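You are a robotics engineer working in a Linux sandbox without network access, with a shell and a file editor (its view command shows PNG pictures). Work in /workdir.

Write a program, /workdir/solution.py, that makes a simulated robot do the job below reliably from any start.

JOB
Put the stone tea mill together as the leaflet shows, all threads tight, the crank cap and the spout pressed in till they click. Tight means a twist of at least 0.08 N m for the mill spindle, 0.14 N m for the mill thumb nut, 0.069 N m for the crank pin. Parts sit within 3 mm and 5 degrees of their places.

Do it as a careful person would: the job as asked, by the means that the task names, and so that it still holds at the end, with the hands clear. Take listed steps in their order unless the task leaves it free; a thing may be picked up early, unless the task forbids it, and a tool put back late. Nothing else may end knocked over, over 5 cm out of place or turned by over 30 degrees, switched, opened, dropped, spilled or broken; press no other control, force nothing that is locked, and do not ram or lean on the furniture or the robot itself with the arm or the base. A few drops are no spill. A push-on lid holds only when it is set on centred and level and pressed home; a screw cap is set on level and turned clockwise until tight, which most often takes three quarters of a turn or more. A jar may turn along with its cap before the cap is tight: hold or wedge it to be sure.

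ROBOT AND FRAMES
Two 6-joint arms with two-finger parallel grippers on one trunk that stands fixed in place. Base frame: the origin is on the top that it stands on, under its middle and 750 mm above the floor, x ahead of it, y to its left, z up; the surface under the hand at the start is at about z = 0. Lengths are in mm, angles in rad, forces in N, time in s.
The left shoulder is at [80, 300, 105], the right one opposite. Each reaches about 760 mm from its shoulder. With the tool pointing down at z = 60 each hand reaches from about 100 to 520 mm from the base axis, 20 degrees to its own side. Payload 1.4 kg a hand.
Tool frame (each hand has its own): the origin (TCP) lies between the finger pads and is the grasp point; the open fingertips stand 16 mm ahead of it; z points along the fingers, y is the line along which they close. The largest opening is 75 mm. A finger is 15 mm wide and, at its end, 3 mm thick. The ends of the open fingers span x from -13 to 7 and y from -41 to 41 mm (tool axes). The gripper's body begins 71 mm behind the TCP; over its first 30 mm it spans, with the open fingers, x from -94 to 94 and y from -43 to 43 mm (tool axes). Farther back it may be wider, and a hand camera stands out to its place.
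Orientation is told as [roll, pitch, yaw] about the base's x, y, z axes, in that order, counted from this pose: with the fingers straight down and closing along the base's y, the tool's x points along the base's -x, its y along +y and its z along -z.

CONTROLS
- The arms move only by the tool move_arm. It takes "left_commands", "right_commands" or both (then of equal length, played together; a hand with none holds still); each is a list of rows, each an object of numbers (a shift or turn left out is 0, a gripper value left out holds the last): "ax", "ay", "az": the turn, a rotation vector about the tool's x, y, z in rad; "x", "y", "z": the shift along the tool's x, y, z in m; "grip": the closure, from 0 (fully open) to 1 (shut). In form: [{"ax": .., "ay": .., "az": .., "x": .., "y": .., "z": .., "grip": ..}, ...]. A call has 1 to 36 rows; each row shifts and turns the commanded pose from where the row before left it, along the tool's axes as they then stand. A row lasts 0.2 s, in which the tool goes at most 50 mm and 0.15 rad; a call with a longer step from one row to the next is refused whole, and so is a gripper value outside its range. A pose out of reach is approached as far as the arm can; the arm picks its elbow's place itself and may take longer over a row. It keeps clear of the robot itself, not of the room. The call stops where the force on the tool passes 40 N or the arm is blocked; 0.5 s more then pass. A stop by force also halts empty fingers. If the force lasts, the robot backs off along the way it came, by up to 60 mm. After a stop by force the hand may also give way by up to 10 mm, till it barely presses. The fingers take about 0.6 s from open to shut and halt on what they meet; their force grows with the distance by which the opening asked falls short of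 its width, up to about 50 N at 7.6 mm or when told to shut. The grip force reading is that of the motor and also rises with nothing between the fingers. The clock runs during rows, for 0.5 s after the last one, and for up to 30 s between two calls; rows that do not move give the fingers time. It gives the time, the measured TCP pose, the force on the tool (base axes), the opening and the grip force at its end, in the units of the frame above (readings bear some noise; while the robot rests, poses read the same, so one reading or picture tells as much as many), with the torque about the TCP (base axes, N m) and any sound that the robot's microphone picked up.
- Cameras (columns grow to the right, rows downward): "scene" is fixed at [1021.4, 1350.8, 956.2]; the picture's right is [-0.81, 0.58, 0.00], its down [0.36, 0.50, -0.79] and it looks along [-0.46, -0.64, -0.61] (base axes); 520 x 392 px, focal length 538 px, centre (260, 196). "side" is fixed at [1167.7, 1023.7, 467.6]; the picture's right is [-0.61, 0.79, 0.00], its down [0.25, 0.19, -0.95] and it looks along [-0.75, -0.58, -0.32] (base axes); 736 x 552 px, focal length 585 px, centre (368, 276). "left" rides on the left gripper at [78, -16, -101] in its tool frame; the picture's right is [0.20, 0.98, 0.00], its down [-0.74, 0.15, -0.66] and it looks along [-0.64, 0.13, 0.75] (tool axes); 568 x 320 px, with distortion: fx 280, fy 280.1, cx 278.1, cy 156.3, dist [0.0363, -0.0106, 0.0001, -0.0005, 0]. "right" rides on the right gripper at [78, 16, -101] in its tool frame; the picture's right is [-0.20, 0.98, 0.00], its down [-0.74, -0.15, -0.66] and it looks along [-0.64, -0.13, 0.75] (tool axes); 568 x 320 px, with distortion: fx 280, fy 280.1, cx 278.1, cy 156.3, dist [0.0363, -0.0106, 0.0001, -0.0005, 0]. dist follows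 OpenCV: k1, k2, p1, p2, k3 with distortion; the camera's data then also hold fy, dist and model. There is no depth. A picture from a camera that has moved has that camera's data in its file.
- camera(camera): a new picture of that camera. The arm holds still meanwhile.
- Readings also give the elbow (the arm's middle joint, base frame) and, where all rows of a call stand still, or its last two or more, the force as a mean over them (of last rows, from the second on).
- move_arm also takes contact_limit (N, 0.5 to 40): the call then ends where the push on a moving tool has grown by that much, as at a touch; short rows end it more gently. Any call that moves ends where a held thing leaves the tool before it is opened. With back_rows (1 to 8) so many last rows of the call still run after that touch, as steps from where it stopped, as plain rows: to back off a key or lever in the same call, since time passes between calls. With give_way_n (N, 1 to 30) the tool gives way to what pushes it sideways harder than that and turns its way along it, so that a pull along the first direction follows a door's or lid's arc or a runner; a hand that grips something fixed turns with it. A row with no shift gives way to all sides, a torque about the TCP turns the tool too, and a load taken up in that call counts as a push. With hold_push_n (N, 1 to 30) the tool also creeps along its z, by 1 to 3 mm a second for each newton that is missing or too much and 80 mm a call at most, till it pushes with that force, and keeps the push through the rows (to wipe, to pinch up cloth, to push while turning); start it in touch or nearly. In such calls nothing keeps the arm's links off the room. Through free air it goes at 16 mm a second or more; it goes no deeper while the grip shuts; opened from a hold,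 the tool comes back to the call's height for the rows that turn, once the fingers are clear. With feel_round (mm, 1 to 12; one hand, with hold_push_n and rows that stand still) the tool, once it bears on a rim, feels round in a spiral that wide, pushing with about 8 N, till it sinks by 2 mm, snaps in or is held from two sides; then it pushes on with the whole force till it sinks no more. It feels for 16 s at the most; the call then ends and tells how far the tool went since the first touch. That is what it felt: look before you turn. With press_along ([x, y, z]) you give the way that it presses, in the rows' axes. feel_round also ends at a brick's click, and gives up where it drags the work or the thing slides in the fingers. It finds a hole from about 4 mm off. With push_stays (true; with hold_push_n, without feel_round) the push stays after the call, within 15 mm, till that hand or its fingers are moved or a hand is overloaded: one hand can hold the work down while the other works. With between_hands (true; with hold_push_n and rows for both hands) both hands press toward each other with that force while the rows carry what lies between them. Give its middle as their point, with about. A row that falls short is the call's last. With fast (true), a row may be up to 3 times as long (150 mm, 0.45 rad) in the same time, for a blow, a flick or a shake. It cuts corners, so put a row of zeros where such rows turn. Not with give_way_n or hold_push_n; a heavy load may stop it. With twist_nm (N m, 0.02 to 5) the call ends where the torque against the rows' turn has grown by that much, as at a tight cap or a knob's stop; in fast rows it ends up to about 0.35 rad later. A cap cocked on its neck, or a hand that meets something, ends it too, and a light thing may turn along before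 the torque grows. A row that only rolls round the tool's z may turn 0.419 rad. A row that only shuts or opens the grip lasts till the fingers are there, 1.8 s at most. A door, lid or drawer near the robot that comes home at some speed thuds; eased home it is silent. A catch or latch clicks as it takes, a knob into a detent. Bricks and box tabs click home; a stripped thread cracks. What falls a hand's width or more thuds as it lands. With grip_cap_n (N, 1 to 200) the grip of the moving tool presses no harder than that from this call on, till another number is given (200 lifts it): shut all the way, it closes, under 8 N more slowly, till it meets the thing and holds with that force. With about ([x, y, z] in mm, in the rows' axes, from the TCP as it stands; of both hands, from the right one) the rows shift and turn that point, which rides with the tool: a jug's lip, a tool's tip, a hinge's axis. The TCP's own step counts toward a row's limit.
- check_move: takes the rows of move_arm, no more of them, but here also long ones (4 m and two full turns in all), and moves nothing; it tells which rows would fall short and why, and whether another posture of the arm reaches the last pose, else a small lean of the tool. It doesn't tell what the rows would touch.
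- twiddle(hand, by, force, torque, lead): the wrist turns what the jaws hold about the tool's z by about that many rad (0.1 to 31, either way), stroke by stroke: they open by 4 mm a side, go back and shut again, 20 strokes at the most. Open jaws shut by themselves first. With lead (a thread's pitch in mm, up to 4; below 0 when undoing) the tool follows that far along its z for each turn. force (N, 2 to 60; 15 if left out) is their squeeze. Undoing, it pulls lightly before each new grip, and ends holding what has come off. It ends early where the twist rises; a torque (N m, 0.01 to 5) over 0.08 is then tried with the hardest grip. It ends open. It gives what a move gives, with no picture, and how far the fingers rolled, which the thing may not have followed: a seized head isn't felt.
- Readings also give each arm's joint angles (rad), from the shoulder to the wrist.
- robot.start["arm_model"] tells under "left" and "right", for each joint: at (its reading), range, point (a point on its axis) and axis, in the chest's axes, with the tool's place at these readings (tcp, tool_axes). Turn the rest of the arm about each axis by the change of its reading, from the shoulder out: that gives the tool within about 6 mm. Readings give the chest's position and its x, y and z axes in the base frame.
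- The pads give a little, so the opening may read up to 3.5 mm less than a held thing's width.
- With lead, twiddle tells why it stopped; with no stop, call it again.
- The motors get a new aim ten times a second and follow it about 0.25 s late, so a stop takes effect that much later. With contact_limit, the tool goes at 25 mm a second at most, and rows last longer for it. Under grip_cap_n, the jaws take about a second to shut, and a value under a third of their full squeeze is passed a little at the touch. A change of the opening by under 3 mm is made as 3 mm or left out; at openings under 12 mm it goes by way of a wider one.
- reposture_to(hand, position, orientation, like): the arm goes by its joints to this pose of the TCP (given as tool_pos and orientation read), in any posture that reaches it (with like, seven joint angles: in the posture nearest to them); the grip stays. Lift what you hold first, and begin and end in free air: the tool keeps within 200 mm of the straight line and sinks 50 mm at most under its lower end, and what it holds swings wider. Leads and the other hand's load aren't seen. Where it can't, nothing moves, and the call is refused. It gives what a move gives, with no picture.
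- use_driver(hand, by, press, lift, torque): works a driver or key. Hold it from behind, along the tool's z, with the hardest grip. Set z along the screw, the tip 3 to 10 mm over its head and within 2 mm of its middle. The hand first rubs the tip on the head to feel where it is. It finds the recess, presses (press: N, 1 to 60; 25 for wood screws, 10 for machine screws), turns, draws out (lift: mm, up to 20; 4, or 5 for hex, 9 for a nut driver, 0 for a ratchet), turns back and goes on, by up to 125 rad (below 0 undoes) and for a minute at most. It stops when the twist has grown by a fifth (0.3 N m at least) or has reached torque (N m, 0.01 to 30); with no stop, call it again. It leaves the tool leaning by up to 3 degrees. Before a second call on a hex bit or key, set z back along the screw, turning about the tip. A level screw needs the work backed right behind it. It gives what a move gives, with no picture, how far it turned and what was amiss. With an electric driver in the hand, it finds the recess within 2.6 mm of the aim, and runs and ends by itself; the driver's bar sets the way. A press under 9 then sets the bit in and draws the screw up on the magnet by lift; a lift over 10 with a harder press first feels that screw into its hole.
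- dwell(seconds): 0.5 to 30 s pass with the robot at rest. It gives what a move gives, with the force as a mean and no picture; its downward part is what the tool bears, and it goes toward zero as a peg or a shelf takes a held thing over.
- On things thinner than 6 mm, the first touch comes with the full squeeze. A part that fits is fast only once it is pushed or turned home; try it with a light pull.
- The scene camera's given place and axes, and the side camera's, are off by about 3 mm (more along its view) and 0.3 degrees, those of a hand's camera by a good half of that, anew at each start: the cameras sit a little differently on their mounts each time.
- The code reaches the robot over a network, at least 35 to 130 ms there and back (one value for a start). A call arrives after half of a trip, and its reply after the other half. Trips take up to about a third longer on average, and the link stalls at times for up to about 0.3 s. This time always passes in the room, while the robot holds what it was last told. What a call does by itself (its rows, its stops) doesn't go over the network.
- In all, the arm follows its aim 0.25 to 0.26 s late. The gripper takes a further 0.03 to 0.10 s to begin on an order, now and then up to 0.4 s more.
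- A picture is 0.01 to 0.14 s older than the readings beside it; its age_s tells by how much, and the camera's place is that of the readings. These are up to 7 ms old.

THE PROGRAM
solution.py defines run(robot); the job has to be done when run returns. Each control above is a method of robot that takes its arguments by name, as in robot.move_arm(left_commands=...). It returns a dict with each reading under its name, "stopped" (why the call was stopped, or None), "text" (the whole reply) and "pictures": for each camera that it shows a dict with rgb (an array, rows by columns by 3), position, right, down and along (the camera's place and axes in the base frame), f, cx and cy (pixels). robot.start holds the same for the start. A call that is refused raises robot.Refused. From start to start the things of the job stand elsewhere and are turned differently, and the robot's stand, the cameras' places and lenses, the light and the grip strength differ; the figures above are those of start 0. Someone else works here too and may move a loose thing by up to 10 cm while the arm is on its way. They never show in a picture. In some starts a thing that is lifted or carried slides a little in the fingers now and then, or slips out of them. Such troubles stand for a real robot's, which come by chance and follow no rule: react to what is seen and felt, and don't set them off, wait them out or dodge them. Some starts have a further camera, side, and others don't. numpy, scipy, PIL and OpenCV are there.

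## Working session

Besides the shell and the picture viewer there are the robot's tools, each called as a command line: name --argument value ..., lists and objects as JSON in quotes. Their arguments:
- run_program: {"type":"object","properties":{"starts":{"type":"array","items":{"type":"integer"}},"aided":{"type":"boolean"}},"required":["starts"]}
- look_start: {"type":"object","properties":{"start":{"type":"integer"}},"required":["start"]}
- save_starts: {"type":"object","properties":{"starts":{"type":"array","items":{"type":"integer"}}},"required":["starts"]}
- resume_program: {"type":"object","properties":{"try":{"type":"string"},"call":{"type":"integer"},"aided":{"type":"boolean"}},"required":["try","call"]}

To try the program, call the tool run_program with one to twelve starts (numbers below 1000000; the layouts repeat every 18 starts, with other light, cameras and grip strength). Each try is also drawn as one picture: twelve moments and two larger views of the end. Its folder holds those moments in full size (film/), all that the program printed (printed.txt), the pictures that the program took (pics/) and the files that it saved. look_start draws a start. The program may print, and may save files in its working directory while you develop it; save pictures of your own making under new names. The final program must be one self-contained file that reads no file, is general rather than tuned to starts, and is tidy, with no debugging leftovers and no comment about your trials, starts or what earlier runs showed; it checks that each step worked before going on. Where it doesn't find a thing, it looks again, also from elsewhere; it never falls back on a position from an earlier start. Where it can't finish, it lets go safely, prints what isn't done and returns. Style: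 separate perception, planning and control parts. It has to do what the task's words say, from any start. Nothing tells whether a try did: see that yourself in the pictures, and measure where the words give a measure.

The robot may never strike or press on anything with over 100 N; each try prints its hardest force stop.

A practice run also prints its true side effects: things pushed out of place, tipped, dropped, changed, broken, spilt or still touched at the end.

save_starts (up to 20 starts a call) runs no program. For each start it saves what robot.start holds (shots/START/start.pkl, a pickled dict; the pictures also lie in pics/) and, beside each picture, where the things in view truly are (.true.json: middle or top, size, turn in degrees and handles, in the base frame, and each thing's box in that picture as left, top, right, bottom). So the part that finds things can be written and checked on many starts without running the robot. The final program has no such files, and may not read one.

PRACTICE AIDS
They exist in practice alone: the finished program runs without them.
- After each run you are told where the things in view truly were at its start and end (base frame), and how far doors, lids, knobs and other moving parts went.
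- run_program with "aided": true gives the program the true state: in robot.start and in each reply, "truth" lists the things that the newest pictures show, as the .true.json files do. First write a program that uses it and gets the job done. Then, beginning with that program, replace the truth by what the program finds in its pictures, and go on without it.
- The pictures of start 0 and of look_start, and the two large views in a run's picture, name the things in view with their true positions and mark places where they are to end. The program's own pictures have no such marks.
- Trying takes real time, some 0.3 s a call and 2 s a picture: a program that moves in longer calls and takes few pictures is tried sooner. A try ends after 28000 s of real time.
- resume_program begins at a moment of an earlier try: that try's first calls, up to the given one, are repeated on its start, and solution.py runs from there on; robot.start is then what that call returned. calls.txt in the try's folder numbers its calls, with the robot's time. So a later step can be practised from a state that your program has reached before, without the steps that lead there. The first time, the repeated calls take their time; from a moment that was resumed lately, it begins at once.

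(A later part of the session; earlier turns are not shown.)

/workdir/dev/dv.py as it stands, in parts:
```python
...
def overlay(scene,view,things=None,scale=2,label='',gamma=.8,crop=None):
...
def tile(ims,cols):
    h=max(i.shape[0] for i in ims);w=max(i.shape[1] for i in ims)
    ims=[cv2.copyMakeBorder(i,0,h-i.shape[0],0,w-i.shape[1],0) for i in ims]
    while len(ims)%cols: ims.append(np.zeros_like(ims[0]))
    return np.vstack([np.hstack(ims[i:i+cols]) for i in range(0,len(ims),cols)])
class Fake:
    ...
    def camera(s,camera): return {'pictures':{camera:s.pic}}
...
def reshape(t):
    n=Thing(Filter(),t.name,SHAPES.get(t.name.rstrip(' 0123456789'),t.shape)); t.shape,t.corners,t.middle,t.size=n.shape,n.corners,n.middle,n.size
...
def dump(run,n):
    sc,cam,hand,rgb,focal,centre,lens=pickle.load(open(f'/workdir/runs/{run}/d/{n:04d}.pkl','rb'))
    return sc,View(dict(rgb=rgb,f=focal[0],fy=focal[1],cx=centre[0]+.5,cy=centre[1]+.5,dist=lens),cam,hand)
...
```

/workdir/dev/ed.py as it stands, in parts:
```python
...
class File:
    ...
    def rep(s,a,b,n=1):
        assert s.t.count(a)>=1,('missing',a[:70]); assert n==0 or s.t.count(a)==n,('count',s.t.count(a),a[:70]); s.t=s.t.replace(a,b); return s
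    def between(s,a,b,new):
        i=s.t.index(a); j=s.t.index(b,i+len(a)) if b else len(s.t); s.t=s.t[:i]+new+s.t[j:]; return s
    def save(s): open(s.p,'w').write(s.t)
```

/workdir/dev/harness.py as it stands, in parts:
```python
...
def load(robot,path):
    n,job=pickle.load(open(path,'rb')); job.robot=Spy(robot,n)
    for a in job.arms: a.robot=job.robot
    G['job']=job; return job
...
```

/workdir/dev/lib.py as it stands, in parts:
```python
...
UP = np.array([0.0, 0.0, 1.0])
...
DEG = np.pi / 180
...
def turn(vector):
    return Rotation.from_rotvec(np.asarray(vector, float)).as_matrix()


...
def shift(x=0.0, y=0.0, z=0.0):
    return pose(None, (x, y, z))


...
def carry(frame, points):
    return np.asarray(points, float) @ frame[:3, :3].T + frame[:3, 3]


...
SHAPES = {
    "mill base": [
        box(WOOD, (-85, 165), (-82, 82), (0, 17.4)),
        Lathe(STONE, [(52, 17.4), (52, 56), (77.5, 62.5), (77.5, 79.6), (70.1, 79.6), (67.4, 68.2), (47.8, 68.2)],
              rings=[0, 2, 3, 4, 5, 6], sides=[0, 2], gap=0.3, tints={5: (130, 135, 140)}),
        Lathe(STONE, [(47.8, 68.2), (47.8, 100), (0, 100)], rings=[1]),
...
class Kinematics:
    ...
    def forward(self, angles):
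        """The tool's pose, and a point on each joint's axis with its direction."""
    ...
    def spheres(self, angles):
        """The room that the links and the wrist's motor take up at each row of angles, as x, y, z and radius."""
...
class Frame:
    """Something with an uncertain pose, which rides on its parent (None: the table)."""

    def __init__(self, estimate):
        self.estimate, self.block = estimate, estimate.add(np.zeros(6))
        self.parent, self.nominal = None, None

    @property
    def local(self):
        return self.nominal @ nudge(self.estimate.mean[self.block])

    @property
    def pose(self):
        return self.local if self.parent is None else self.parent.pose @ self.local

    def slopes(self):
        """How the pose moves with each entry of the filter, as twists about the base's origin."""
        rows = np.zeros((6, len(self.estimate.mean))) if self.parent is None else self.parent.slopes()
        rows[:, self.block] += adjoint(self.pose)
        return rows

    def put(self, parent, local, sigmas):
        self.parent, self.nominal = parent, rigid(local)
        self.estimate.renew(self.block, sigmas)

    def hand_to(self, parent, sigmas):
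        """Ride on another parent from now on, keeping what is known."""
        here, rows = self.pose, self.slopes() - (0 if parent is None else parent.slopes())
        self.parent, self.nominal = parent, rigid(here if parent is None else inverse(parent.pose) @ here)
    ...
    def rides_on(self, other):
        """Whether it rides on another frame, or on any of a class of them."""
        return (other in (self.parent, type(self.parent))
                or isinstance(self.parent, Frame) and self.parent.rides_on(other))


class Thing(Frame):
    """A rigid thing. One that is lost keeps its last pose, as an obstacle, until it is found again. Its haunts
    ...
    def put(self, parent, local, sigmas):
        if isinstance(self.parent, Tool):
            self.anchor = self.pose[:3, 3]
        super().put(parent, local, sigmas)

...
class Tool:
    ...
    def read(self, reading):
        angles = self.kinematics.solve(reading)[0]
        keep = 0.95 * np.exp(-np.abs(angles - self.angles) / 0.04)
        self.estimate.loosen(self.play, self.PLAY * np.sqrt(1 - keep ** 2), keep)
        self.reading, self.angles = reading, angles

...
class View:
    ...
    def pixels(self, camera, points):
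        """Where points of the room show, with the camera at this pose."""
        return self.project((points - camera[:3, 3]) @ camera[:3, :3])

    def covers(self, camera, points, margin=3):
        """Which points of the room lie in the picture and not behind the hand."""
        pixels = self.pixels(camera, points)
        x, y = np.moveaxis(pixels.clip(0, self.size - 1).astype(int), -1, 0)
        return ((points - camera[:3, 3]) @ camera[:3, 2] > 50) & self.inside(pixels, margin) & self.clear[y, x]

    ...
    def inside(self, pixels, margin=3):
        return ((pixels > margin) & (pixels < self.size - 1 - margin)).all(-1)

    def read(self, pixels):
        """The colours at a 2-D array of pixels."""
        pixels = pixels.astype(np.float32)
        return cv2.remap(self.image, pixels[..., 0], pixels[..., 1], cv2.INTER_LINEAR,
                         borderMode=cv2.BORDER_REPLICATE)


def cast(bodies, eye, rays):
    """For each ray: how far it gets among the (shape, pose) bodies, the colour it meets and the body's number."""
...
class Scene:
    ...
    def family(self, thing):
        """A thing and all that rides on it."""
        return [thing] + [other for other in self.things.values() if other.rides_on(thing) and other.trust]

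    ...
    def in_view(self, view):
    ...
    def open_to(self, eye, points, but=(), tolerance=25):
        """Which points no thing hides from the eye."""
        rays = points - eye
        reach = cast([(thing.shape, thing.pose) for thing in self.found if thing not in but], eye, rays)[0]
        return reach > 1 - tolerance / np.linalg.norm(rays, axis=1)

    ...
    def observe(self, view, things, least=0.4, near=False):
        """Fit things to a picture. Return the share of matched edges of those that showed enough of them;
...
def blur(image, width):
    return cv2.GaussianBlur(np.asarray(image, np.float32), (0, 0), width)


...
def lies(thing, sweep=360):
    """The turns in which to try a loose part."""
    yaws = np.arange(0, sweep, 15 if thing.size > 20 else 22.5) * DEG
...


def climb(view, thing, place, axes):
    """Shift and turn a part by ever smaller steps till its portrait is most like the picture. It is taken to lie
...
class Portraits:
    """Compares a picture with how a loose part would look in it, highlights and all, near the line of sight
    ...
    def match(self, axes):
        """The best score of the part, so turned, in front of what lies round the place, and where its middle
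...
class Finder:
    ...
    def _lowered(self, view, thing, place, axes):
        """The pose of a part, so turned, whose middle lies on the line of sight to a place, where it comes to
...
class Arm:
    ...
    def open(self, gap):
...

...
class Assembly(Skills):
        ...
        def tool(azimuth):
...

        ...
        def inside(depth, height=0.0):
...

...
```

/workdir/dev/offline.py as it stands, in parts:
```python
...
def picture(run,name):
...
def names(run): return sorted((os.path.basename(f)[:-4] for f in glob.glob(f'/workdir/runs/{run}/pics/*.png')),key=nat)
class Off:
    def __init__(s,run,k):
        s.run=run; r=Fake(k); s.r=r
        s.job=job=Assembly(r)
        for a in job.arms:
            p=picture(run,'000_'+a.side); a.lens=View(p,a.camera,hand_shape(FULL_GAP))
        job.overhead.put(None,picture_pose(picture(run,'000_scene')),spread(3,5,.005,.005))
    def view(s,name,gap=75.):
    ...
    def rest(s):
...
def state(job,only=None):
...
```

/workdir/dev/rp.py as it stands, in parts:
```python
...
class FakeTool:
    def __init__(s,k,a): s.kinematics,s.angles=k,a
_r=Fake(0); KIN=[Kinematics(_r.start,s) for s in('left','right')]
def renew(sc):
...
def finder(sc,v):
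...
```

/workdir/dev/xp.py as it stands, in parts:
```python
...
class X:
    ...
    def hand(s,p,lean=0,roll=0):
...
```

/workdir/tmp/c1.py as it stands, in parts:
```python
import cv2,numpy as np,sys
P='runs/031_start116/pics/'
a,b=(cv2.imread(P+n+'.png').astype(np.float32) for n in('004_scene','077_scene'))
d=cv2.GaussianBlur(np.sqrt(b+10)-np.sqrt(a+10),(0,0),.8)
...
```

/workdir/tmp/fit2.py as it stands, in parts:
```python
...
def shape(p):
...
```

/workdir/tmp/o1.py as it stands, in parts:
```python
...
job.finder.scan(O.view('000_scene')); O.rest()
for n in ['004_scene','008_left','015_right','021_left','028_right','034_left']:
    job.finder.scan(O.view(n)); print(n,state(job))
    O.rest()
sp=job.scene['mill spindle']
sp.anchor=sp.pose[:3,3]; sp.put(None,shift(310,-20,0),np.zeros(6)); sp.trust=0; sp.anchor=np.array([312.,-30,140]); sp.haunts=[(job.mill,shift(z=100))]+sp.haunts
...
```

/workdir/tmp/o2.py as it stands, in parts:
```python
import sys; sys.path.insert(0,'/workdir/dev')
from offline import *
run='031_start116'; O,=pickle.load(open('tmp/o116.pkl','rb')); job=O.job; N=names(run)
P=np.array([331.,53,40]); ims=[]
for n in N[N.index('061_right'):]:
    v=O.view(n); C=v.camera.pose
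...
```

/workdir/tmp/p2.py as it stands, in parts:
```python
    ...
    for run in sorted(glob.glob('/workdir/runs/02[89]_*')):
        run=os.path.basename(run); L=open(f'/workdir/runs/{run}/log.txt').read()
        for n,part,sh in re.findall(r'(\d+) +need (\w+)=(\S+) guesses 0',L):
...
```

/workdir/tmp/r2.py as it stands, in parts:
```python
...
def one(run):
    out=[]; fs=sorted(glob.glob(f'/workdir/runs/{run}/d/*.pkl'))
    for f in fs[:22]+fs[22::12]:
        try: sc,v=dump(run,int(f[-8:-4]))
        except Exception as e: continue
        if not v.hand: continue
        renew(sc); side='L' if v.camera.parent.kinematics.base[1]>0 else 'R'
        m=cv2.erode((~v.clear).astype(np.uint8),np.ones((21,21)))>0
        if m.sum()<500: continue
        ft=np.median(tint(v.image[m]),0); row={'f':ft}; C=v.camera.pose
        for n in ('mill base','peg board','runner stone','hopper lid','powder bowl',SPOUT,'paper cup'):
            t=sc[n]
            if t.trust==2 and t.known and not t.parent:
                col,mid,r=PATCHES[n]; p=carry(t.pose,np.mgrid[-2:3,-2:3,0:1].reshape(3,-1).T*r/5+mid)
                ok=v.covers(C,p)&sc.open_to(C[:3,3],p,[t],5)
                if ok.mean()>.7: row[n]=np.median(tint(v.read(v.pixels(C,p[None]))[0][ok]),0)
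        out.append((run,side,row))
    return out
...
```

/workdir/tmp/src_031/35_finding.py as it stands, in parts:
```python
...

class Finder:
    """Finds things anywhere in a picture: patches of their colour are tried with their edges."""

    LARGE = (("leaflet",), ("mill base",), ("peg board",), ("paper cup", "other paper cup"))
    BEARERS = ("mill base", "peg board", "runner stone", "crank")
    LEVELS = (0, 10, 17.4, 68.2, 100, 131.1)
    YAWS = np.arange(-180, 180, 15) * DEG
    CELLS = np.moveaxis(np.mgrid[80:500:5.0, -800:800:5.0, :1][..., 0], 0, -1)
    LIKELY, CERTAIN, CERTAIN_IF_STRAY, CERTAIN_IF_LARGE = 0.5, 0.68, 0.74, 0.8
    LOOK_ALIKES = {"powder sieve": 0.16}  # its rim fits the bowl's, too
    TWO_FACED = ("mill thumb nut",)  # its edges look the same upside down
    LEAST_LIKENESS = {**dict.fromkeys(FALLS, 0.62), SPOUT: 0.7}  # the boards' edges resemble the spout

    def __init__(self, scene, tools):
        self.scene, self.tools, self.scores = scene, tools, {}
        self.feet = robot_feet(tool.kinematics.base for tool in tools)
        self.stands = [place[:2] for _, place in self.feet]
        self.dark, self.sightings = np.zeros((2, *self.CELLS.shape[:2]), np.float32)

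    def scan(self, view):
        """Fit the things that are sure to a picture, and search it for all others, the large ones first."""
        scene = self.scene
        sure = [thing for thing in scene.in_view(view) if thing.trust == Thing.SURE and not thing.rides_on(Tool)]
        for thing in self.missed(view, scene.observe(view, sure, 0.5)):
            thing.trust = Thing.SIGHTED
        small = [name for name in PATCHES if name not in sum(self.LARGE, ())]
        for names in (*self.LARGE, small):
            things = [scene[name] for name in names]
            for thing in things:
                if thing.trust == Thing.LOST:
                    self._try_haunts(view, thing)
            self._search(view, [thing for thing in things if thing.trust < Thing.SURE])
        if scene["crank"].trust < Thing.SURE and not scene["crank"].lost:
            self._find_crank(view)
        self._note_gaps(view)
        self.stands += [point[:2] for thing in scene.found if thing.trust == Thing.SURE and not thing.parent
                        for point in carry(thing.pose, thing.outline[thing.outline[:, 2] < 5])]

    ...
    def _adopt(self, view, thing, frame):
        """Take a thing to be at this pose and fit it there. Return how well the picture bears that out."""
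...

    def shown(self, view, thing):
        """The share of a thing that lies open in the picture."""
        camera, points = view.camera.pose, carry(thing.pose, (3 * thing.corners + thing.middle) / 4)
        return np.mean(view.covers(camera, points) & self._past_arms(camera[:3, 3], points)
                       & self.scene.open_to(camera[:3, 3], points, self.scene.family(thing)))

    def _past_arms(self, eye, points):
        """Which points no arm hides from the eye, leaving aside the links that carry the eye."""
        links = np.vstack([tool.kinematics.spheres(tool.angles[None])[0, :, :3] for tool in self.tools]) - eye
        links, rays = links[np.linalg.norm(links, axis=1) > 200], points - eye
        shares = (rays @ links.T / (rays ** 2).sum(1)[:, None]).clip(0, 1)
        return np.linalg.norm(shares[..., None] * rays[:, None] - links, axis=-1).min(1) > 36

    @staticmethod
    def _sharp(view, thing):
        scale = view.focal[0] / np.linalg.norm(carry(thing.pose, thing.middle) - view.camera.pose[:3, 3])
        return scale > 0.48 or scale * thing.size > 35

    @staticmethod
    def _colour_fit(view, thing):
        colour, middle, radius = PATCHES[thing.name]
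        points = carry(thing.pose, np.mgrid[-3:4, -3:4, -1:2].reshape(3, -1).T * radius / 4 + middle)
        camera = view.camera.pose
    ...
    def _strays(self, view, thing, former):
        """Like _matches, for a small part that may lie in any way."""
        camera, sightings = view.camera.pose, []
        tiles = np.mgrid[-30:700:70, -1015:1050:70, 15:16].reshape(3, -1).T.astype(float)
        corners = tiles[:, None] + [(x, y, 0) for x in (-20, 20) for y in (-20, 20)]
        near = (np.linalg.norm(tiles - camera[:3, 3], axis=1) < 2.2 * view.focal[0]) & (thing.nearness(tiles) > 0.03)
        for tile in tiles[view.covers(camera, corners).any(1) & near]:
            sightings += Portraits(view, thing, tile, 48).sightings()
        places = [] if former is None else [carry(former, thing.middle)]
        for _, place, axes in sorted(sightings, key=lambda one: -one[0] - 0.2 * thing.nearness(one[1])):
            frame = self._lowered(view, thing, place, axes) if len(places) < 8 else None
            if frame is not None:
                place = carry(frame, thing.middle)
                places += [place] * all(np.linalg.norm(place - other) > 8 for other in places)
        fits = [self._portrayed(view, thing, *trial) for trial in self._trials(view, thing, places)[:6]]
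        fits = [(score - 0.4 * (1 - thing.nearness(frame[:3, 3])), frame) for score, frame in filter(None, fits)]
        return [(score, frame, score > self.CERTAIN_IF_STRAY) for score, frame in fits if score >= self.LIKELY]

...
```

View /workdir/tmp/s.jpg

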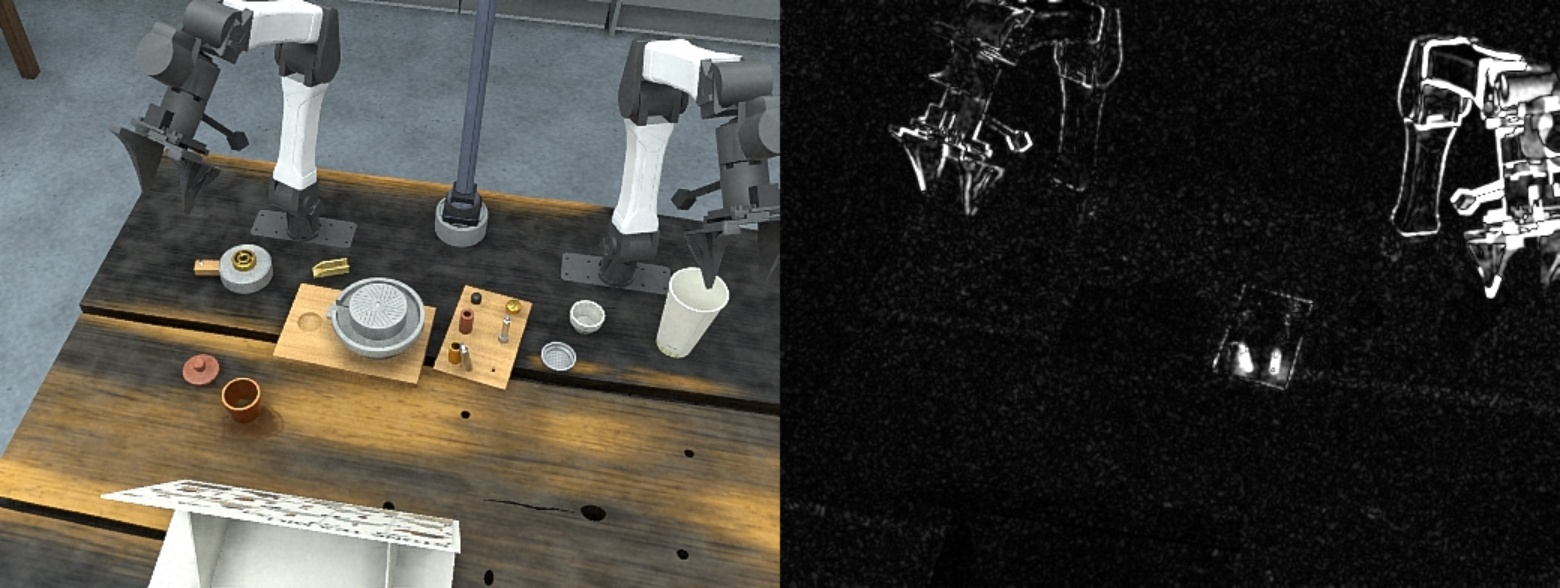

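```bash
cd /workdir; cat > tmp/c2.py <<'E'
import sys; sys.path.insert(0,'/workdir/dev')
from rp import *
ims=[]; rows=[]
for run in sorted(glob.glob('runs/029_*'),key=nat):
    run=os.path.basename(run); L=open(f'runs/{run}/log.txt').read().split('\n')
    pics=sorted(glob.glob(f'runs/{run}/pics/*_scene.png'),key=nat)
    dumps=[f for f in sorted(glob.glob(f'runs/{run}/d/*.pkl'))]
    views=[]
    for f in dumps:
        if os.path.getsize(f)<100: continue
        n=int(os.path.basename(f)[:-4]); 
        if not any(re.match(r'\s*%d\s+scan'%n,l) for l in L): continue
        sc,v=dump(run,n)
        if not v.hand: views.append((n,sc,v))
    prev=[]
    for n,sc,v in views:
        now=np.sqrt(v.image+10)
        i=[k for k,l in enumerate(L) if re.match(r'\s*%d\s+scan'%n,l)][0]
        drop=[l for l in L[:i] if l.startswith('DROPPED') or l.startswith('END')][-1:]
        nxt=[l for l in L[i:] if l.startswith('TRUTH') or l.startswith('END')][:1]
        if drop and drop[0].startswith('DROPPED') and nxt and int(drop[0].split()[-1])>last:
            m=re.search(r'^\w+ (\w+) call \d+ \(\[(.*?)\]',nxt[0])
            if m:
                p=np.array(eval(m.group(2))); C=v.camera.pose; u=v.pixels(C,p)
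                ch=np.min([np.sqrt(blur(((now-o)**2).sum(2),1.2)) for o in prev],0)
                name=[k for k in SHAPES if k.endswith(m.group(1))][0]; renew(sc); sc[name].trust=0
                vis=v.covers(C,p[None])[0] and sc.open_to(C[:3,3],p[None],tolerance=15)[0]
                x,y=u.astype(int); pk=ch[max(y-3,0):y+4,max(x-3,0):x+4].max() if v.inside(u) else -1
                print(run[4:],n,m.group(1),p,'vis',vis,'peak %.2f median %.2f'%(pk,np.median(ch)),'f %.0f d %.0f'%(v.focal[0],np.linalg.norm(C[:3,3]-p)))
                if v.inside(u):
                    a=np.hstack([cv2.copyMakeBorder(q,30,30,30,30,0)[y:y+60,x:x+60] for q in (np.ascontiguousarray(v.rgb[:,:,::-1]),np.clip(ch*80,0,255).astype(np.uint8)[...,None].repeat(3,2))])
                    a=cv2.resize(a,None,fx=2,fy=2); cv2.putText(a,f'{run[9:]} {n} {m.group(1)}',(2,12),0,.4,(0,255,255),1); ims.append(a)
        prev.append(now); last=n
cv2.imwrite('tmp/s.jpg',tile(ims,6))
E
timeout 550 python3 tmp/c2.py
```

```text
start0 98 nut [404. 314.  18.] vis True peak 6.19 median 0.11 f 538 d 1527
start1 184 sleeve [315.  64.   8.] vis True peak 14.91 median 0.08 f 428 d 995
start2 486 hopper [ 355. -342.   25.] vis True peak 2.12 median 0.11 f 429 d 1111
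start3 86 cap [395. 330.  18.] vis True peak 9.04 median 0.08 f 538 d 1517
start3 306 spout [180. 141.   9.] vis True peak 3.15 median 0.07 f 538 d 1761
start4 65 nut [402. 378.  18.] vis True peak 4.84 median 0.05 f 451 d 1198
start4 127 nut [371. 444.  11.] vis True peak 14.08 median 0.04 f 451 d 1171
start4 357 cap [640. 566.  10.] vis True peak 2.34 median 0.04 f 451 d 1038
start5 58 nut [401. 338.  18.] vis True peak 5.16 median 0.14 f 442 d 1178
start5 115 cap [386. 467.  10.] vis True peak 3.13 median 0.13 f 442 d 1105
start7 207 spout [ 189. -484.    9.] vis True peak 11.65 median 0.12 f 457 d 897
start7 382 pin [ 284. -157.   43.] vis True peak 3.98 median 0.10 f 457 d 1118
start7 437 sleeve [ 415. -172.   11.] vis True peak 7.09 median 0.10 f 457 d 1140
start8 51 nut [218.  89.  18.] vis True peak 4.26 median 0.07 f 538 d 1487
start8 144 cap [146. -23.   8.] vis True peak 0.58 median 0.06 f 538 d 1414
start8 543 spout [418. 138.   9.] vis True peak 7.97 median 0.06 f 538 d 1586
start9 304 cap [338. 435.  10.] vis True peak 3.60 median 0.05 f 538 d 1533
start11 479 cap [200. -72.  10.] vis True peak 4.02 median 0.05 f 434 d 1263
start12 180 cap [ 130. -152.   10.] vis True peak 3.88 median 0.06 f 498 d 1012
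start13 200 grip [ 285. -425.   11.] vis True peak 10.88 median 0.09 f 433 d 1029
start13 317 sleeve [271. -11.  -1.] vis False peak 9.26 median 0.07 f 433 d 1205
```

View /workdir/tmp/s.jpg

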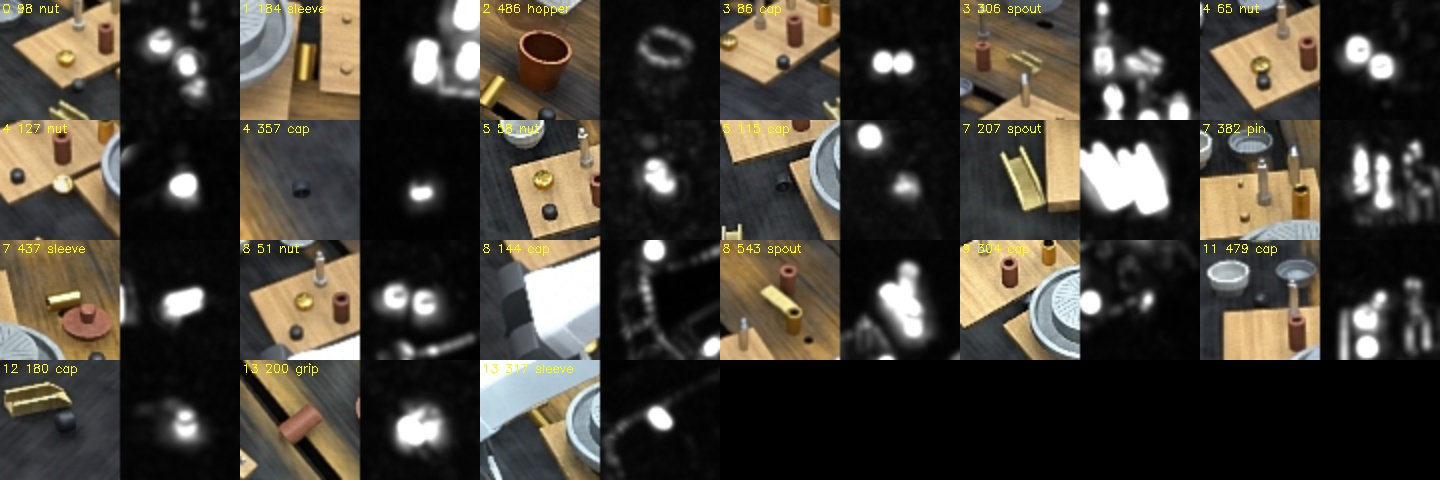

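```bash
cd /workdir; cat src/25_kinematics.py | sed -n 1,59p; cat dev/ed.py; grep -n "nearness\|anchor" src/*.py; grep -n "scene" dev/mock.py | head -20
```

```text
class Kinematics:
    """One arm's joints: a turn about the vertical, three pitch joints, the wrist's yaw and the roll."""

    def __init__(self, start, side):
        model = start["arm_model"][side]
        used = [i for i, axis in enumerate(model["axis"]) if np.linalg.norm(axis) > 0.5]
        chest = np.array(start["chest position"], float)
        self.rest = np.array(model["at"], float)[used]
        self.low, self.high = np.array(model["range"], float)[used].T
        self.points = np.array(model["point"], float)[used] + chest
        self.axes = unit(np.array(model["axis"], float)[used])
        self.tool = pose(Rotation.from_matrix(np.array(model["tool_axes"]).T).as_matrix(), model["tcp"] + chest)
        self.base = self.points[0, :2]
        self.level = np.r_[0, self.rest[1:4], np.pi / 2, 0]
        self.level[3] -= turn_vector(self.forward(self.level)[0][:3, :3] @ DOWN)[1]
        tool, points, axes = self.forward(self.level)
        self.signs = np.sign(axes[range(6), (2, 1, 1, 1, 0, 2)])
        wrist = np.array([points[5, 0], points[5, 1], points[4, 2]])
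        self.wrist = carry(inverse(tool), wrist)
        plane = [complex(p[0] - self.base[0], p[2]) for p in (*points[1:4], wrist)]
        self.shoulder, self.links = plane[0], np.diff(plane)

    def forward(self, angles):
        """The tool's pose, and a point on each joint's axis with its direction."""
        frame, points, axes = np.eye(4), [], []
        for point, axis, swing in zip(self.points, self.axes, turn(self.axes * (angles - self.rest)[:, None])):
            points.append(carry(frame, point))
            axes.append(frame[:3, :3] @ axis)
            frame = frame @ pose(swing, point - swing @ point)
        return frame @ self.tool, np.array(points), np.array(axes)

    def solve(self, tools):
        """The joint angles for one pose or many, and how far the elbow is from its limits (below 0: beyond)."""
        x, y, z = np.moveaxis(tools[..., :3, :3] @ self.wrist + tools[..., :3, 3] - (*self.base, 0), -1, 0)
        heading = np.arctan2(y, x)
        m, cos, sin = tools[..., :3, :3] @ DOWN, np.cos(heading)[..., None], np.sin(heading)[..., None]
        ahead, aside = cos * m[..., 0, :] + sin * m[..., 1, :], cos * m[..., 1, :] - sin * m[..., 0, :]
        pitch, yaw = np.arctan2(ahead[..., 2], m[..., 2, 2]), -np.arcsin(np.clip(aside[..., 2], -1, 1))
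        roll = np.arctan2(aside[..., 0], aside[..., 1])
        upper, fore, neck = self.links
        span = np.hypot(x, y) + 1j * z - neck * np.exp(-1j * pitch) - self.shoulder
        cosine = (abs(span) ** 2 - abs(upper) ** 2 - abs(fore) ** 2) / (2 * abs(upper) * abs(fore))
        elbow = np.angle(fore / upper) + np.arccos(np.clip(cosine, -1, 1))
        shoulder = -np.angle(span / (upper + fore * np.exp(-1j * elbow)))
        swings = np.stack([heading, shoulder, elbow, pitch - shoulder - elbow, yaw, roll], -1)
        return self.level + self.signs * swings, 3 * (1 - abs(cosine))

    def margin(self, angles):
        return np.minimum(angles - self.low, self.high - angles).min(-1)

    def spheres(self, angles):
        """The room that the links and the wrist's motor take up at each row of angles, as x, y, z and radius."""
        swings = (angles - self.level) * self.signs
        bends = np.exp(-1j * np.cumsum(swings[:, 1:4], axis=1))
        joints = self.shoulder + np.c_[np.zeros(len(angles)), np.cumsum(self.links * bends, axis=1)]
        shares = [(0.25, 0.5, 0.75, 1)] * 2 + [(0.5, 1, 1 + 0.72j)]
        plane = np.hstack([joints[:, [k]] + shares[k] * (joints[:, [k + 1]] - joints[:, [k]]) for k in range(3)])
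        return np.stack([self.base[0] + plane.real * np.cos(swings[:, :1]),
                         self.base[1] + plane.real * np.sin(swings[:, :1]), plane.imag, 0 * plane.imag + 50], -1)
"""tiny editing helpers"""
class File:
    def __init__(s,p): s.p='/workdir/'+p; s.t=open(s.p).read()
    def rep(s,a,b,n=1):
        assert s.t.count(a)>=1,('missing',a[:70]); assert n==0 or s.t.count(a)==n,('count',s.t.count(a),a[:70]); s.t=s.t.replace(a,b); return s
    def between(s,a,b,new):
        i=s.t.index(a); j=s.t.index(b,i+len(a)) if b else len(s.t); s.t=s.t[:i]+new+s.t[j:]; return s
    def save(s): open(s.p,'w').write(s.t)
src/30_perception.py:89:    ways in which it can lie on the origin, the upright one first. Its anchor is where a hand or a peg last had it."""
src/30_perception.py:96:        self.anchor, self.haunts = None, []
src/30_perception.py:124:        return self.anchor is not None and self.name in FALLS
src/30_perception.py:134:            self.anchor = self.pose[:3, 3]
src/30_perception.py:137:    def nearness(self, places):
src/30_perception.py:138:        """How plausible (0 to 1) each place is for it, seeing where its anchor is."""
src/30_perception.py:139:        return 1 if self.anchor is None else 1 / (1 + (((places - self.anchor)[..., :2] / 250) ** 2).sum(-1) ** 2)
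src/35_finding.py:185:        response = np.prod(responses, 0) ** (1 / len(responses)) * thing.nearness(grid)
src/35_finding.py:187:        eye, levels = camera[:3, 3], np.array([0] if thing.anchor is None else self.LEVELS)
src/35_finding.py:224:            fit = self._adopt(view, thing, frame) - 0.25 * (1 - thing.nearness(frame[:3, 3]))
src/35_finding.py:238:        near = (np.linalg.norm(tiles - camera[:3, 3], axis=1) < 2.2 * view.focal[0]) & (thing.nearness(tiles) > 0.03)
src/35_finding.py:242:        for _, place, axes in sorted(sightings, key=lambda one: -one[0] - 0.2 * thing.nearness(one[1])):
src/35_finding.py:248:        fits = [(score - 0.4 * (1 - thing.nearness(frame[:3, 3])), frame) for score, frame in filter(None, fits)]
src/35_finding.py:259:        return [trial[1:] for trial in sorted(trials, key=lambda one: -one[0] - 0.2 * thing.nearness(one[1]))]
src/60_job.py:83:            thing.anchor = thing.pose[:3, 3]
src/60_job.py:214:        if thing.anchor is None:
src/60_job.py:215:            thing.anchor = thing.pose[:3, 3]
```

```bash
cd /workdir; cat > tmp/e1.py <<'E'
import sys; sys.path.insert(0,'/workdir/dev')
from ed import File
f=File('src/35_finding.py')
f.rep('''class Finder:
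    """Finds things''','''def past(eye, points, middles, radius):
    """Which points the eye sees past balls round the middles."""
    middles, rays = middles - eye, points - eye
    shares = (rays @ middles.T / (rays ** 2).sum(1)[:, None]).clip(0, 1)
    return np.linalg.norm(shares[..., None] * rays[:, None] - middles, axis=-1).min(1) > radius


class Watch:
    """Tells by the fixed camera where the part that a hand took last may have come down: wherever the newest
    picture differs from all those that were taken before the part left the hand."""

    LEAST_CHANGE, ARM_RADIUS = 1.2, 70

    def __init__(self, scene):
        self.scene, self.earlier = scene, []
        self.part, self.view, self.arms, self.changed, self.clues = None, None, None, None, []

    def follow(self, part):
        self.part, self.view, self.clues = part, None, []

    def see(self, view, arms):
        """Take in a picture of the fixed camera. arms: the middles of balls that make up the arms."""
        now = np.sqrt(view.image + 10)
        if self.part is None or self.part.rides_on(Tool) or not self.earlier:
            self.earlier.append(np.uint8(15 * now))
            return self.follow(self.part)
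        change = np.min([blur(((now - (old + 0.5) / 15) ** 2).sum(-1), 1.2) for old in self.earlier], 0) ** 0.5
        self.view, self.arms = view, arms
        self.changed = cv2.dilate(change, np.ones((5, 5))) > self.LEAST_CHANGE
        self.clues = self._spots(blur(np.minimum(change, 4), 2.5))

    def _spots(self, change):
        """The likeliest few places, just over what lies there, at which the picture has changed."""
        camera = self.view.camera.pose
        peaks = np.argwhere((change == cv2.dilate(change, np.ones((11, 11)))) & (change > self.LEAST_CHANGE / 2))
        if not len(peaks):
            return []
        eye, rays = camera[:3, 3], self.view.rays(peaks[:, ::-1]) @ camera[:3, :3].T
        rays *= (eye[2] - 12) / np.maximum(-rays[:, 2:], 0.05)
        bodies = [(thing.shape, thing.pose) for thing in self.scene.found if thing is not self.part]
        places = eye + rays * np.minimum(cast(bodies, eye - 12 * UP, rays)[0], 1)[:, None]
        odds = change[tuple(peaks.T)] * self.part.nearness(places) ** 0.5 * past(eye, places, self.arms,
                                                                                 self.ARM_RADIUS)
        return [places[k] for k in np.argsort(-odds)[:3] if odds[k] > 0.25 * max(odds.max(), 1)]

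    def odds(self, thing, places):
        """How plausible (0 to about 1) each place is for a thing's middle. Right below its anchor it may stand
        as it stood before, which shows as no change."""
        nearness = thing.nearness(places)
        if thing is not self.part or self.view is None:
            return nearness
        camera, points = self.view.camera.pose, np.atleast_2d(places)
        x, y = self.view.pixels(camera, points).clip(0, self.view.size - 1).astype(int).T
        watched = self.view.covers(camera, points) & past(camera[:3, 3], points, self.arms, self.ARM_RADIUS)
        empty = (watched & self.scene.open_to(camera[:3, 3], points, self.scene.family(thing), 3)
                 & (np.linalg.norm((points - thing.anchor)[:, :2], axis=1) > thing.size))
        odds = np.where(watched & self.changed[y, x], 1.15 * nearness ** 0.25, nearness * np.where(empty, 0.25, 0.9))
        return odds.reshape(np.shape(nearness))


class Finder:
    """Finds things''')
f.rep('''        self.scene, self.tools, self.scores = scene, tools, {}
''','''        self.scene, self.tools, self.scores, self.watch = scene, tools, {}, Watch(scene)
''')
f.rep('''            thing.trust = Thing.SIGHTED
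        small = [''','''            thing.trust = Thing.SIGHTED
        if not view.hand:
            self.watch.see(view, self.arms)
        small = [''')
f.between('''    def shown(self, view, thing):''','''    @staticmethod
    def _sharp''','''    @property
    def arms(self):
        """The middles of balls that make up the arms and their hands."""
        return np.vstack([tool.kinematics.spheres(tool.angles[None])[0, :, :3] for tool in self.tools]
                         + [carry(tool.pose, self.HAND) for tool in self.tools])

    def shown(self, view, thing):
        """The share of a thing that lies open in the picture. The links that carry the camera hide nothing."""
        camera, points = view.camera.pose, carry(thing.pose, (3 * thing.corners + thing.middle) / 4)
        eye, arms = camera[:3, 3], self.arms
        return np.mean(view.covers(camera, points) & self.scene.open_to(eye, points, self.scene.family(thing))
                       & past(eye, points, arms[np.linalg.norm(arms - eye, axis=1) > 200], 36))

''')
f.rep('''    LEVELS = (0, 10''','''    HAND = np.array([(0, 0, -20), (-50, 0, -80), (65, 0, -105), (-40, 0, -140)], float)
    LEVELS = (0, 10''')
f.rep('''            fit = self._adopt(view, thing, frame) - 0.25 * (1 - thing.nearness(frame[:3, 3]))
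''','''            fit = self._adopt(view, thing, frame) - 0.25 * (1 - self.watch.odds(thing, carry(frame, thing.middle)))
''')
f.rep('''        camera, sightings = view.camera.pose, []
''','''        camera, sightings, odds = view.camera.pose, [], partial(self.watch.odds, thing)
''')
f.rep("key=lambda one: -one[0] - 0.2 * thing.nearness(one[1])):\n","key=lambda one: -one[0] - 0.2 * odds(one[1])):\n")
f.rep("fits = [(score - 0.4 * (1 - thing.nearness(frame[:3, 3])), frame) for score, frame in filter(None, fits)]","fits = [(score - 0.4 * (1 - odds(carry(frame, thing.middle))), frame) for score, frame in filter(None, fits)]")
f.rep('''    @staticmethod
    def _trials(view, thing, places):''','''    def _trials(self, view, thing, places):''')
f.rep("        return [trial[1:] for trial in sorted(trials, key=lambda one: -one[0] - 0.2 * thing.nearness(one[1]))]","        return [trial[1:] for trial in sorted(trials, key=lambda one: -one[0] - 0.2 * self.watch.odds(thing, one[1]))]")
f.save()
f=File('dev/rp.py'); f.rep("s.kinematics,s.angles=k,a","s.kinematics,s.angles=k,a; s.pose=k.forward(a)[0]").save()
E
python3 tmp/e1.py; ./build.sh; cat > tmp/o3.py <<'E'
import sys; sys.path.insert(0,'/workdir/dev')
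from offline import *
run='031_start116'; O=Off(run,116); job=O.job; N=names(run)
job.finder.scan(O.view('000_scene')); O.rest()
for n in ['004_scene','008_left','015_right','021_left','028_right','034_left']:
    job.finder.scan(O.view(n))
    O.rest()
print(state(job))
sp=job.scene['mill spindle']; W=job.finder.watch; W.follow(sp)
sp.put(None,shift(320,40,0),np.zeros(6)); sp.trust=0; sp.anchor=np.array([325.,45,60]); sp.haunts=[(job.mill,shift(z=100))]+sp.haunts
job.finder.scan(O.view('077_scene')); print(W.clues,state(job,['mill spindle']))
pickle.dump((O,),open('tmp/o116.pkl','wb'))
P=np.array([331.,53,40]); S=job.scene.state
for n in N[N.index('061_right'):]:
    if 'scene' in n: continue
    job.scene.state=S; v=O.view(n); C=v.camera.pose; d=np.linalg.norm(C[:3,3]-P)
    if v.covers(C,P[None])[0] and d<430 and job.scene.open_to(C[:3,3],P[None])[0]:
        t0=time.time(); sp.trust=0; job.finder.scan(v); print(n,int(d),state(job,['mill spindle']),'%.0fs'%(time.time()-t0),flush=True)
        u=v.pixels(v.camera.pose,P).astype(int).clip(50,v.size-50)
        cv2.imwrite(f'tmp/o3_{n}.jpg',overlay(job.scene,v,job.scene.in_view(v),label=n,scale=2.5,crop=(u[0]-50,u[1]-50,u[0]+50,u[1]+50)))
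    O.rest()
E
rm -f tmp/o3_*.jpg; timeout 570 python3 tmp/o3.py; python3 dev/sheet.py tmp/s.jpg 6 1 tmp/o3_*.jpg
```

```text
base!0.91(298,-141,55;0) board!1.00(258,79,5;0) stone!1.04(195,-372,23;0) hopper!0.85(477,-287,25;0) lid!0.95(422,-381,17;0) bowl!1.02(196,253,17;0) sieve!0.84(285,210,9;0) spout!0.86(159,-219,9;0) cup!1.02(212,653,74;0) leaflet!0.89(684,-126,135;0) cup!1.04(202,413,74;0)
[array([329.43,  55.69,  22.01]), array([322.93, 105.46,  22.05]), array([335.94,   5.79,  21.97])] spindle?0.50(331,18,40;0)
069_right 427 spindle?0.47(256,109,40;0) 12s
080_left 406 spindle- 14s
134_left 401 spindle- 14s
169_left 391 spindle?0.51(338,26,17;90) 12s
172_left 391 spindle?0.51(341,19,17;90) 12s
197_left 406 spindle- 12s
241_right 343 spindle- 13s
243_right 314 spindle?0.62(353,64,16;90) 14s
252_right 426 spindle- 12s
256_right 426 spindle- 15s
284_right 426 spindle- 14s
330_left 404 spindle- 16s
358_right 423 spindle- 14s
370_left 228 spindle- 18s
392_left 392 spindle?0.55(341,18,17;90) 15s
431_left 407 spindle- 15s
478_left 399 spindle- 11s
484_left 390 spindle?0.51(341,17,17;90) 13s
601_left 406 spindle- 18s
649_right 326 spindle- 17s
```

View /workdir/tmp/s.jpg

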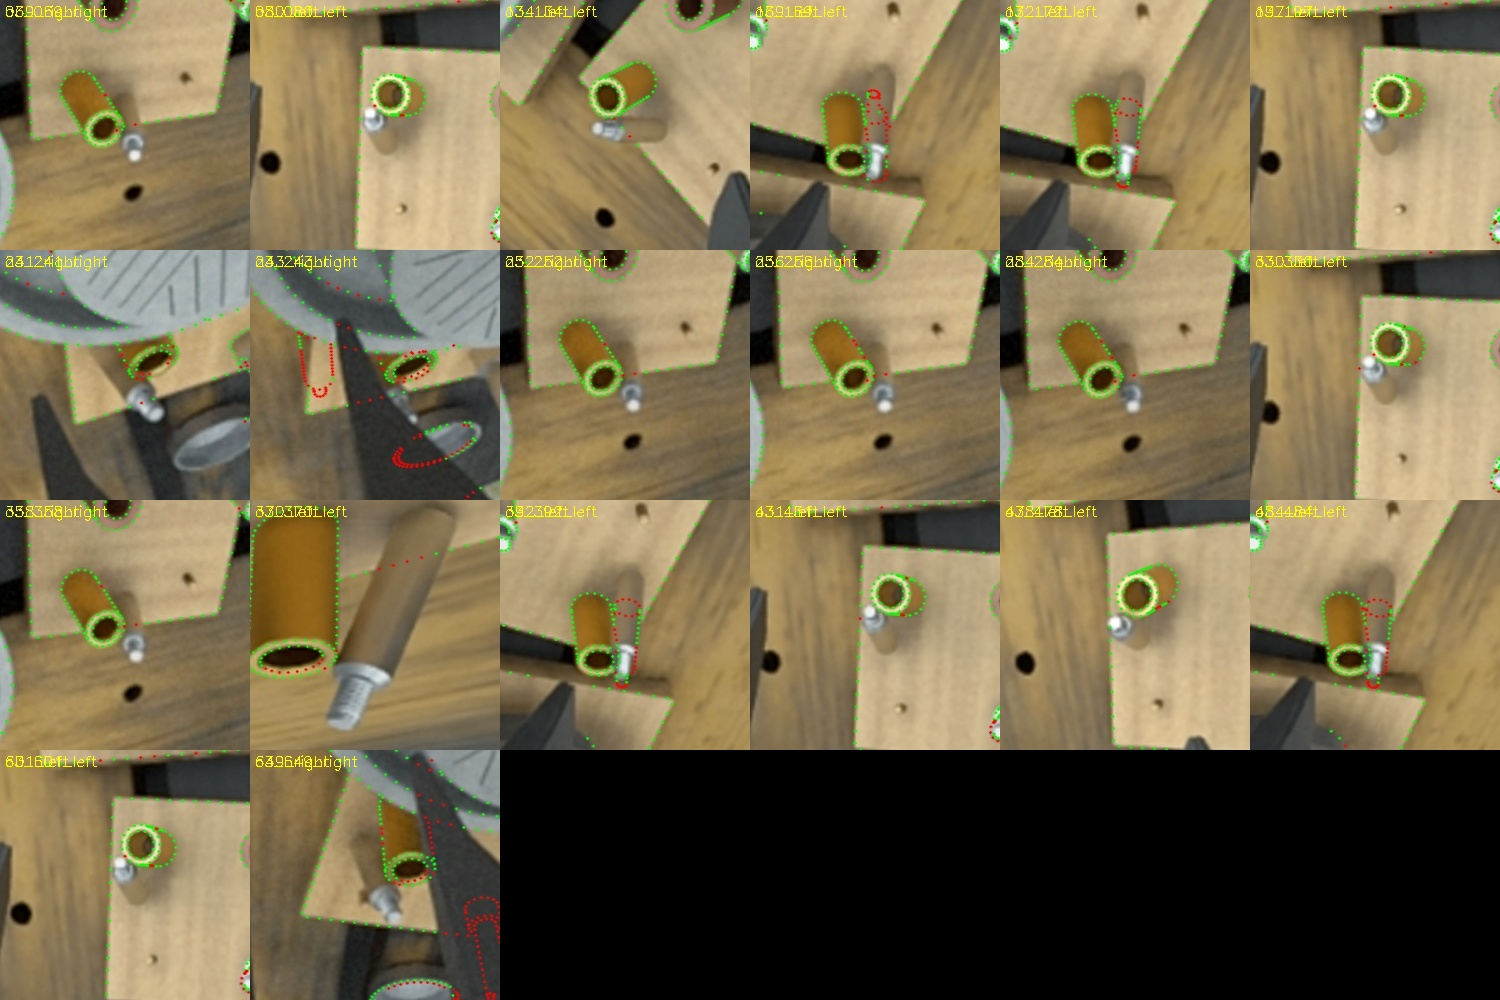

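```bash
cd /workdir; cat > tmp/o4.py <<'E'
import sys; sys.path.insert(0,'/workdir/dev')
from offline import *
run='031_start116'; O,=pickle.load(open('tmp/o116.pkl','rb')); job=O.job; N=names(run); sp=job.scene['mill spindle']; sp.trust=0
P=np.array([332.,54,40]); S=job.scene.state
for n in '069_right 080_left 134_left 169_left 252_right 330_left 370_left 392_left 478_left'.split():
    job.scene.state=S; v=O.view(n); job.scene.observe(v,[t for t in job.scene.in_view(v) if t.trust==2],.5)
    t0=time.time(); po=Portraits(v,sp,P,12)
    up=po.match(np.eye(3)); ly=max((po.match(a) for a in lies(sp)[1:]),key=lambda r:r[0])
    ti=max(((*po.match(turn(np.array([np.cos(a),np.sin(a),0])*b*DEG)),a/DEG,b) for a in np.arange(0,360,45)*DEG for b in(20,)),key=lambda r:r[0])
    s,pl,ax=climb(v,sp,up[1],np.eye(3))
    fr=job.finder._lowered(v,sp,pl,ax)
    s2,pl2,ax2=climb(v,sp,ti[1],turn(np.array([np.cos(ti[2]*DEG),np.sin(ti[2]*DEG),0])*20*DEG))
    print(n,'up %.2f lying %.2f tilt %.2f (%d) | climb %.2f'%(up[0],ly[0],ti[0],ti[2],s),pl.round(),ax[:,2].round(2),fr is not None,'| %.2f'%s2,pl2.round(),ax2[:,2].round(2),'%.1fs'%(time.time()-t0))
    O.rest()
E
python3 tmp/o4.py
```

```text
069_right up 0.34 lying 0.32 tilt 0.48 (315) | climb 0.54 [331.  52.  38.] [0. 0. 1.] False | 0.57 [335.  54.  42.] [-0.31 -0.31  0.9 ] 0.9s
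080_left up 0.37 lying 0.36 tilt 0.54 (0) | climb 0.52 [329.  52.  39.] [0. 0. 1.] True | 0.48 [328.  51.  39.] [0. 0. 1.] 1.1s
134_left up 0.30 lying 0.43 tilt 0.43 (0) | climb 0.33 [326.  46.  38.] [0. 0. 1.] True | 0.43 [328.  56.  37.] [ 0.07 -0.47  0.88] 0.9s
169_left up 0.36 lying 0.50 tilt 0.41 (0) | climb 0.44 [324.  51.  40.] [0. 0. 1.] True | 0.52 [330.  53.  41.] [ 0.   -0.59  0.81] 0.9s
252_right up 0.32 lying 0.34 tilt 0.44 (0) | climb 0.49 [331.  57.  40.] [0. 0. 1.] True | 0.54 [331.  55.  40.] [-0.1  -0.34  0.93] 1.0s
330_left up 0.34 lying 0.35 tilt 0.56 (0) | climb 0.56 [330.  57.  39.] [0. 0. 1.] True | 0.54 [328.  55.  39.] [-0.03 -0.34  0.94] 0.9s
370_left up 0.23 lying 0.43 tilt 0.50 (0) | climb 0.43 [328.  59.  30.] [0. 0. 1.] True | 0.50 [331.  54.  38.] [ 0.   -0.37  0.93] 0.9s
392_left up 0.37 lying 0.54 tilt 0.43 (0) | climb 0.45 [324.  51.  40.] [0. 0. 1.] True | 0.55 [330.  53.  40.] [ 0.   -0.59  0.81] 0.9s
478_left up 0.27 lying 0.43 tilt 0.55 (315) | climb 0.57 [329.  52.  39.] [0. 0. 1.] True | 0.65 [333.  51.  40.] [0. 0. 1.] 0.9s
```

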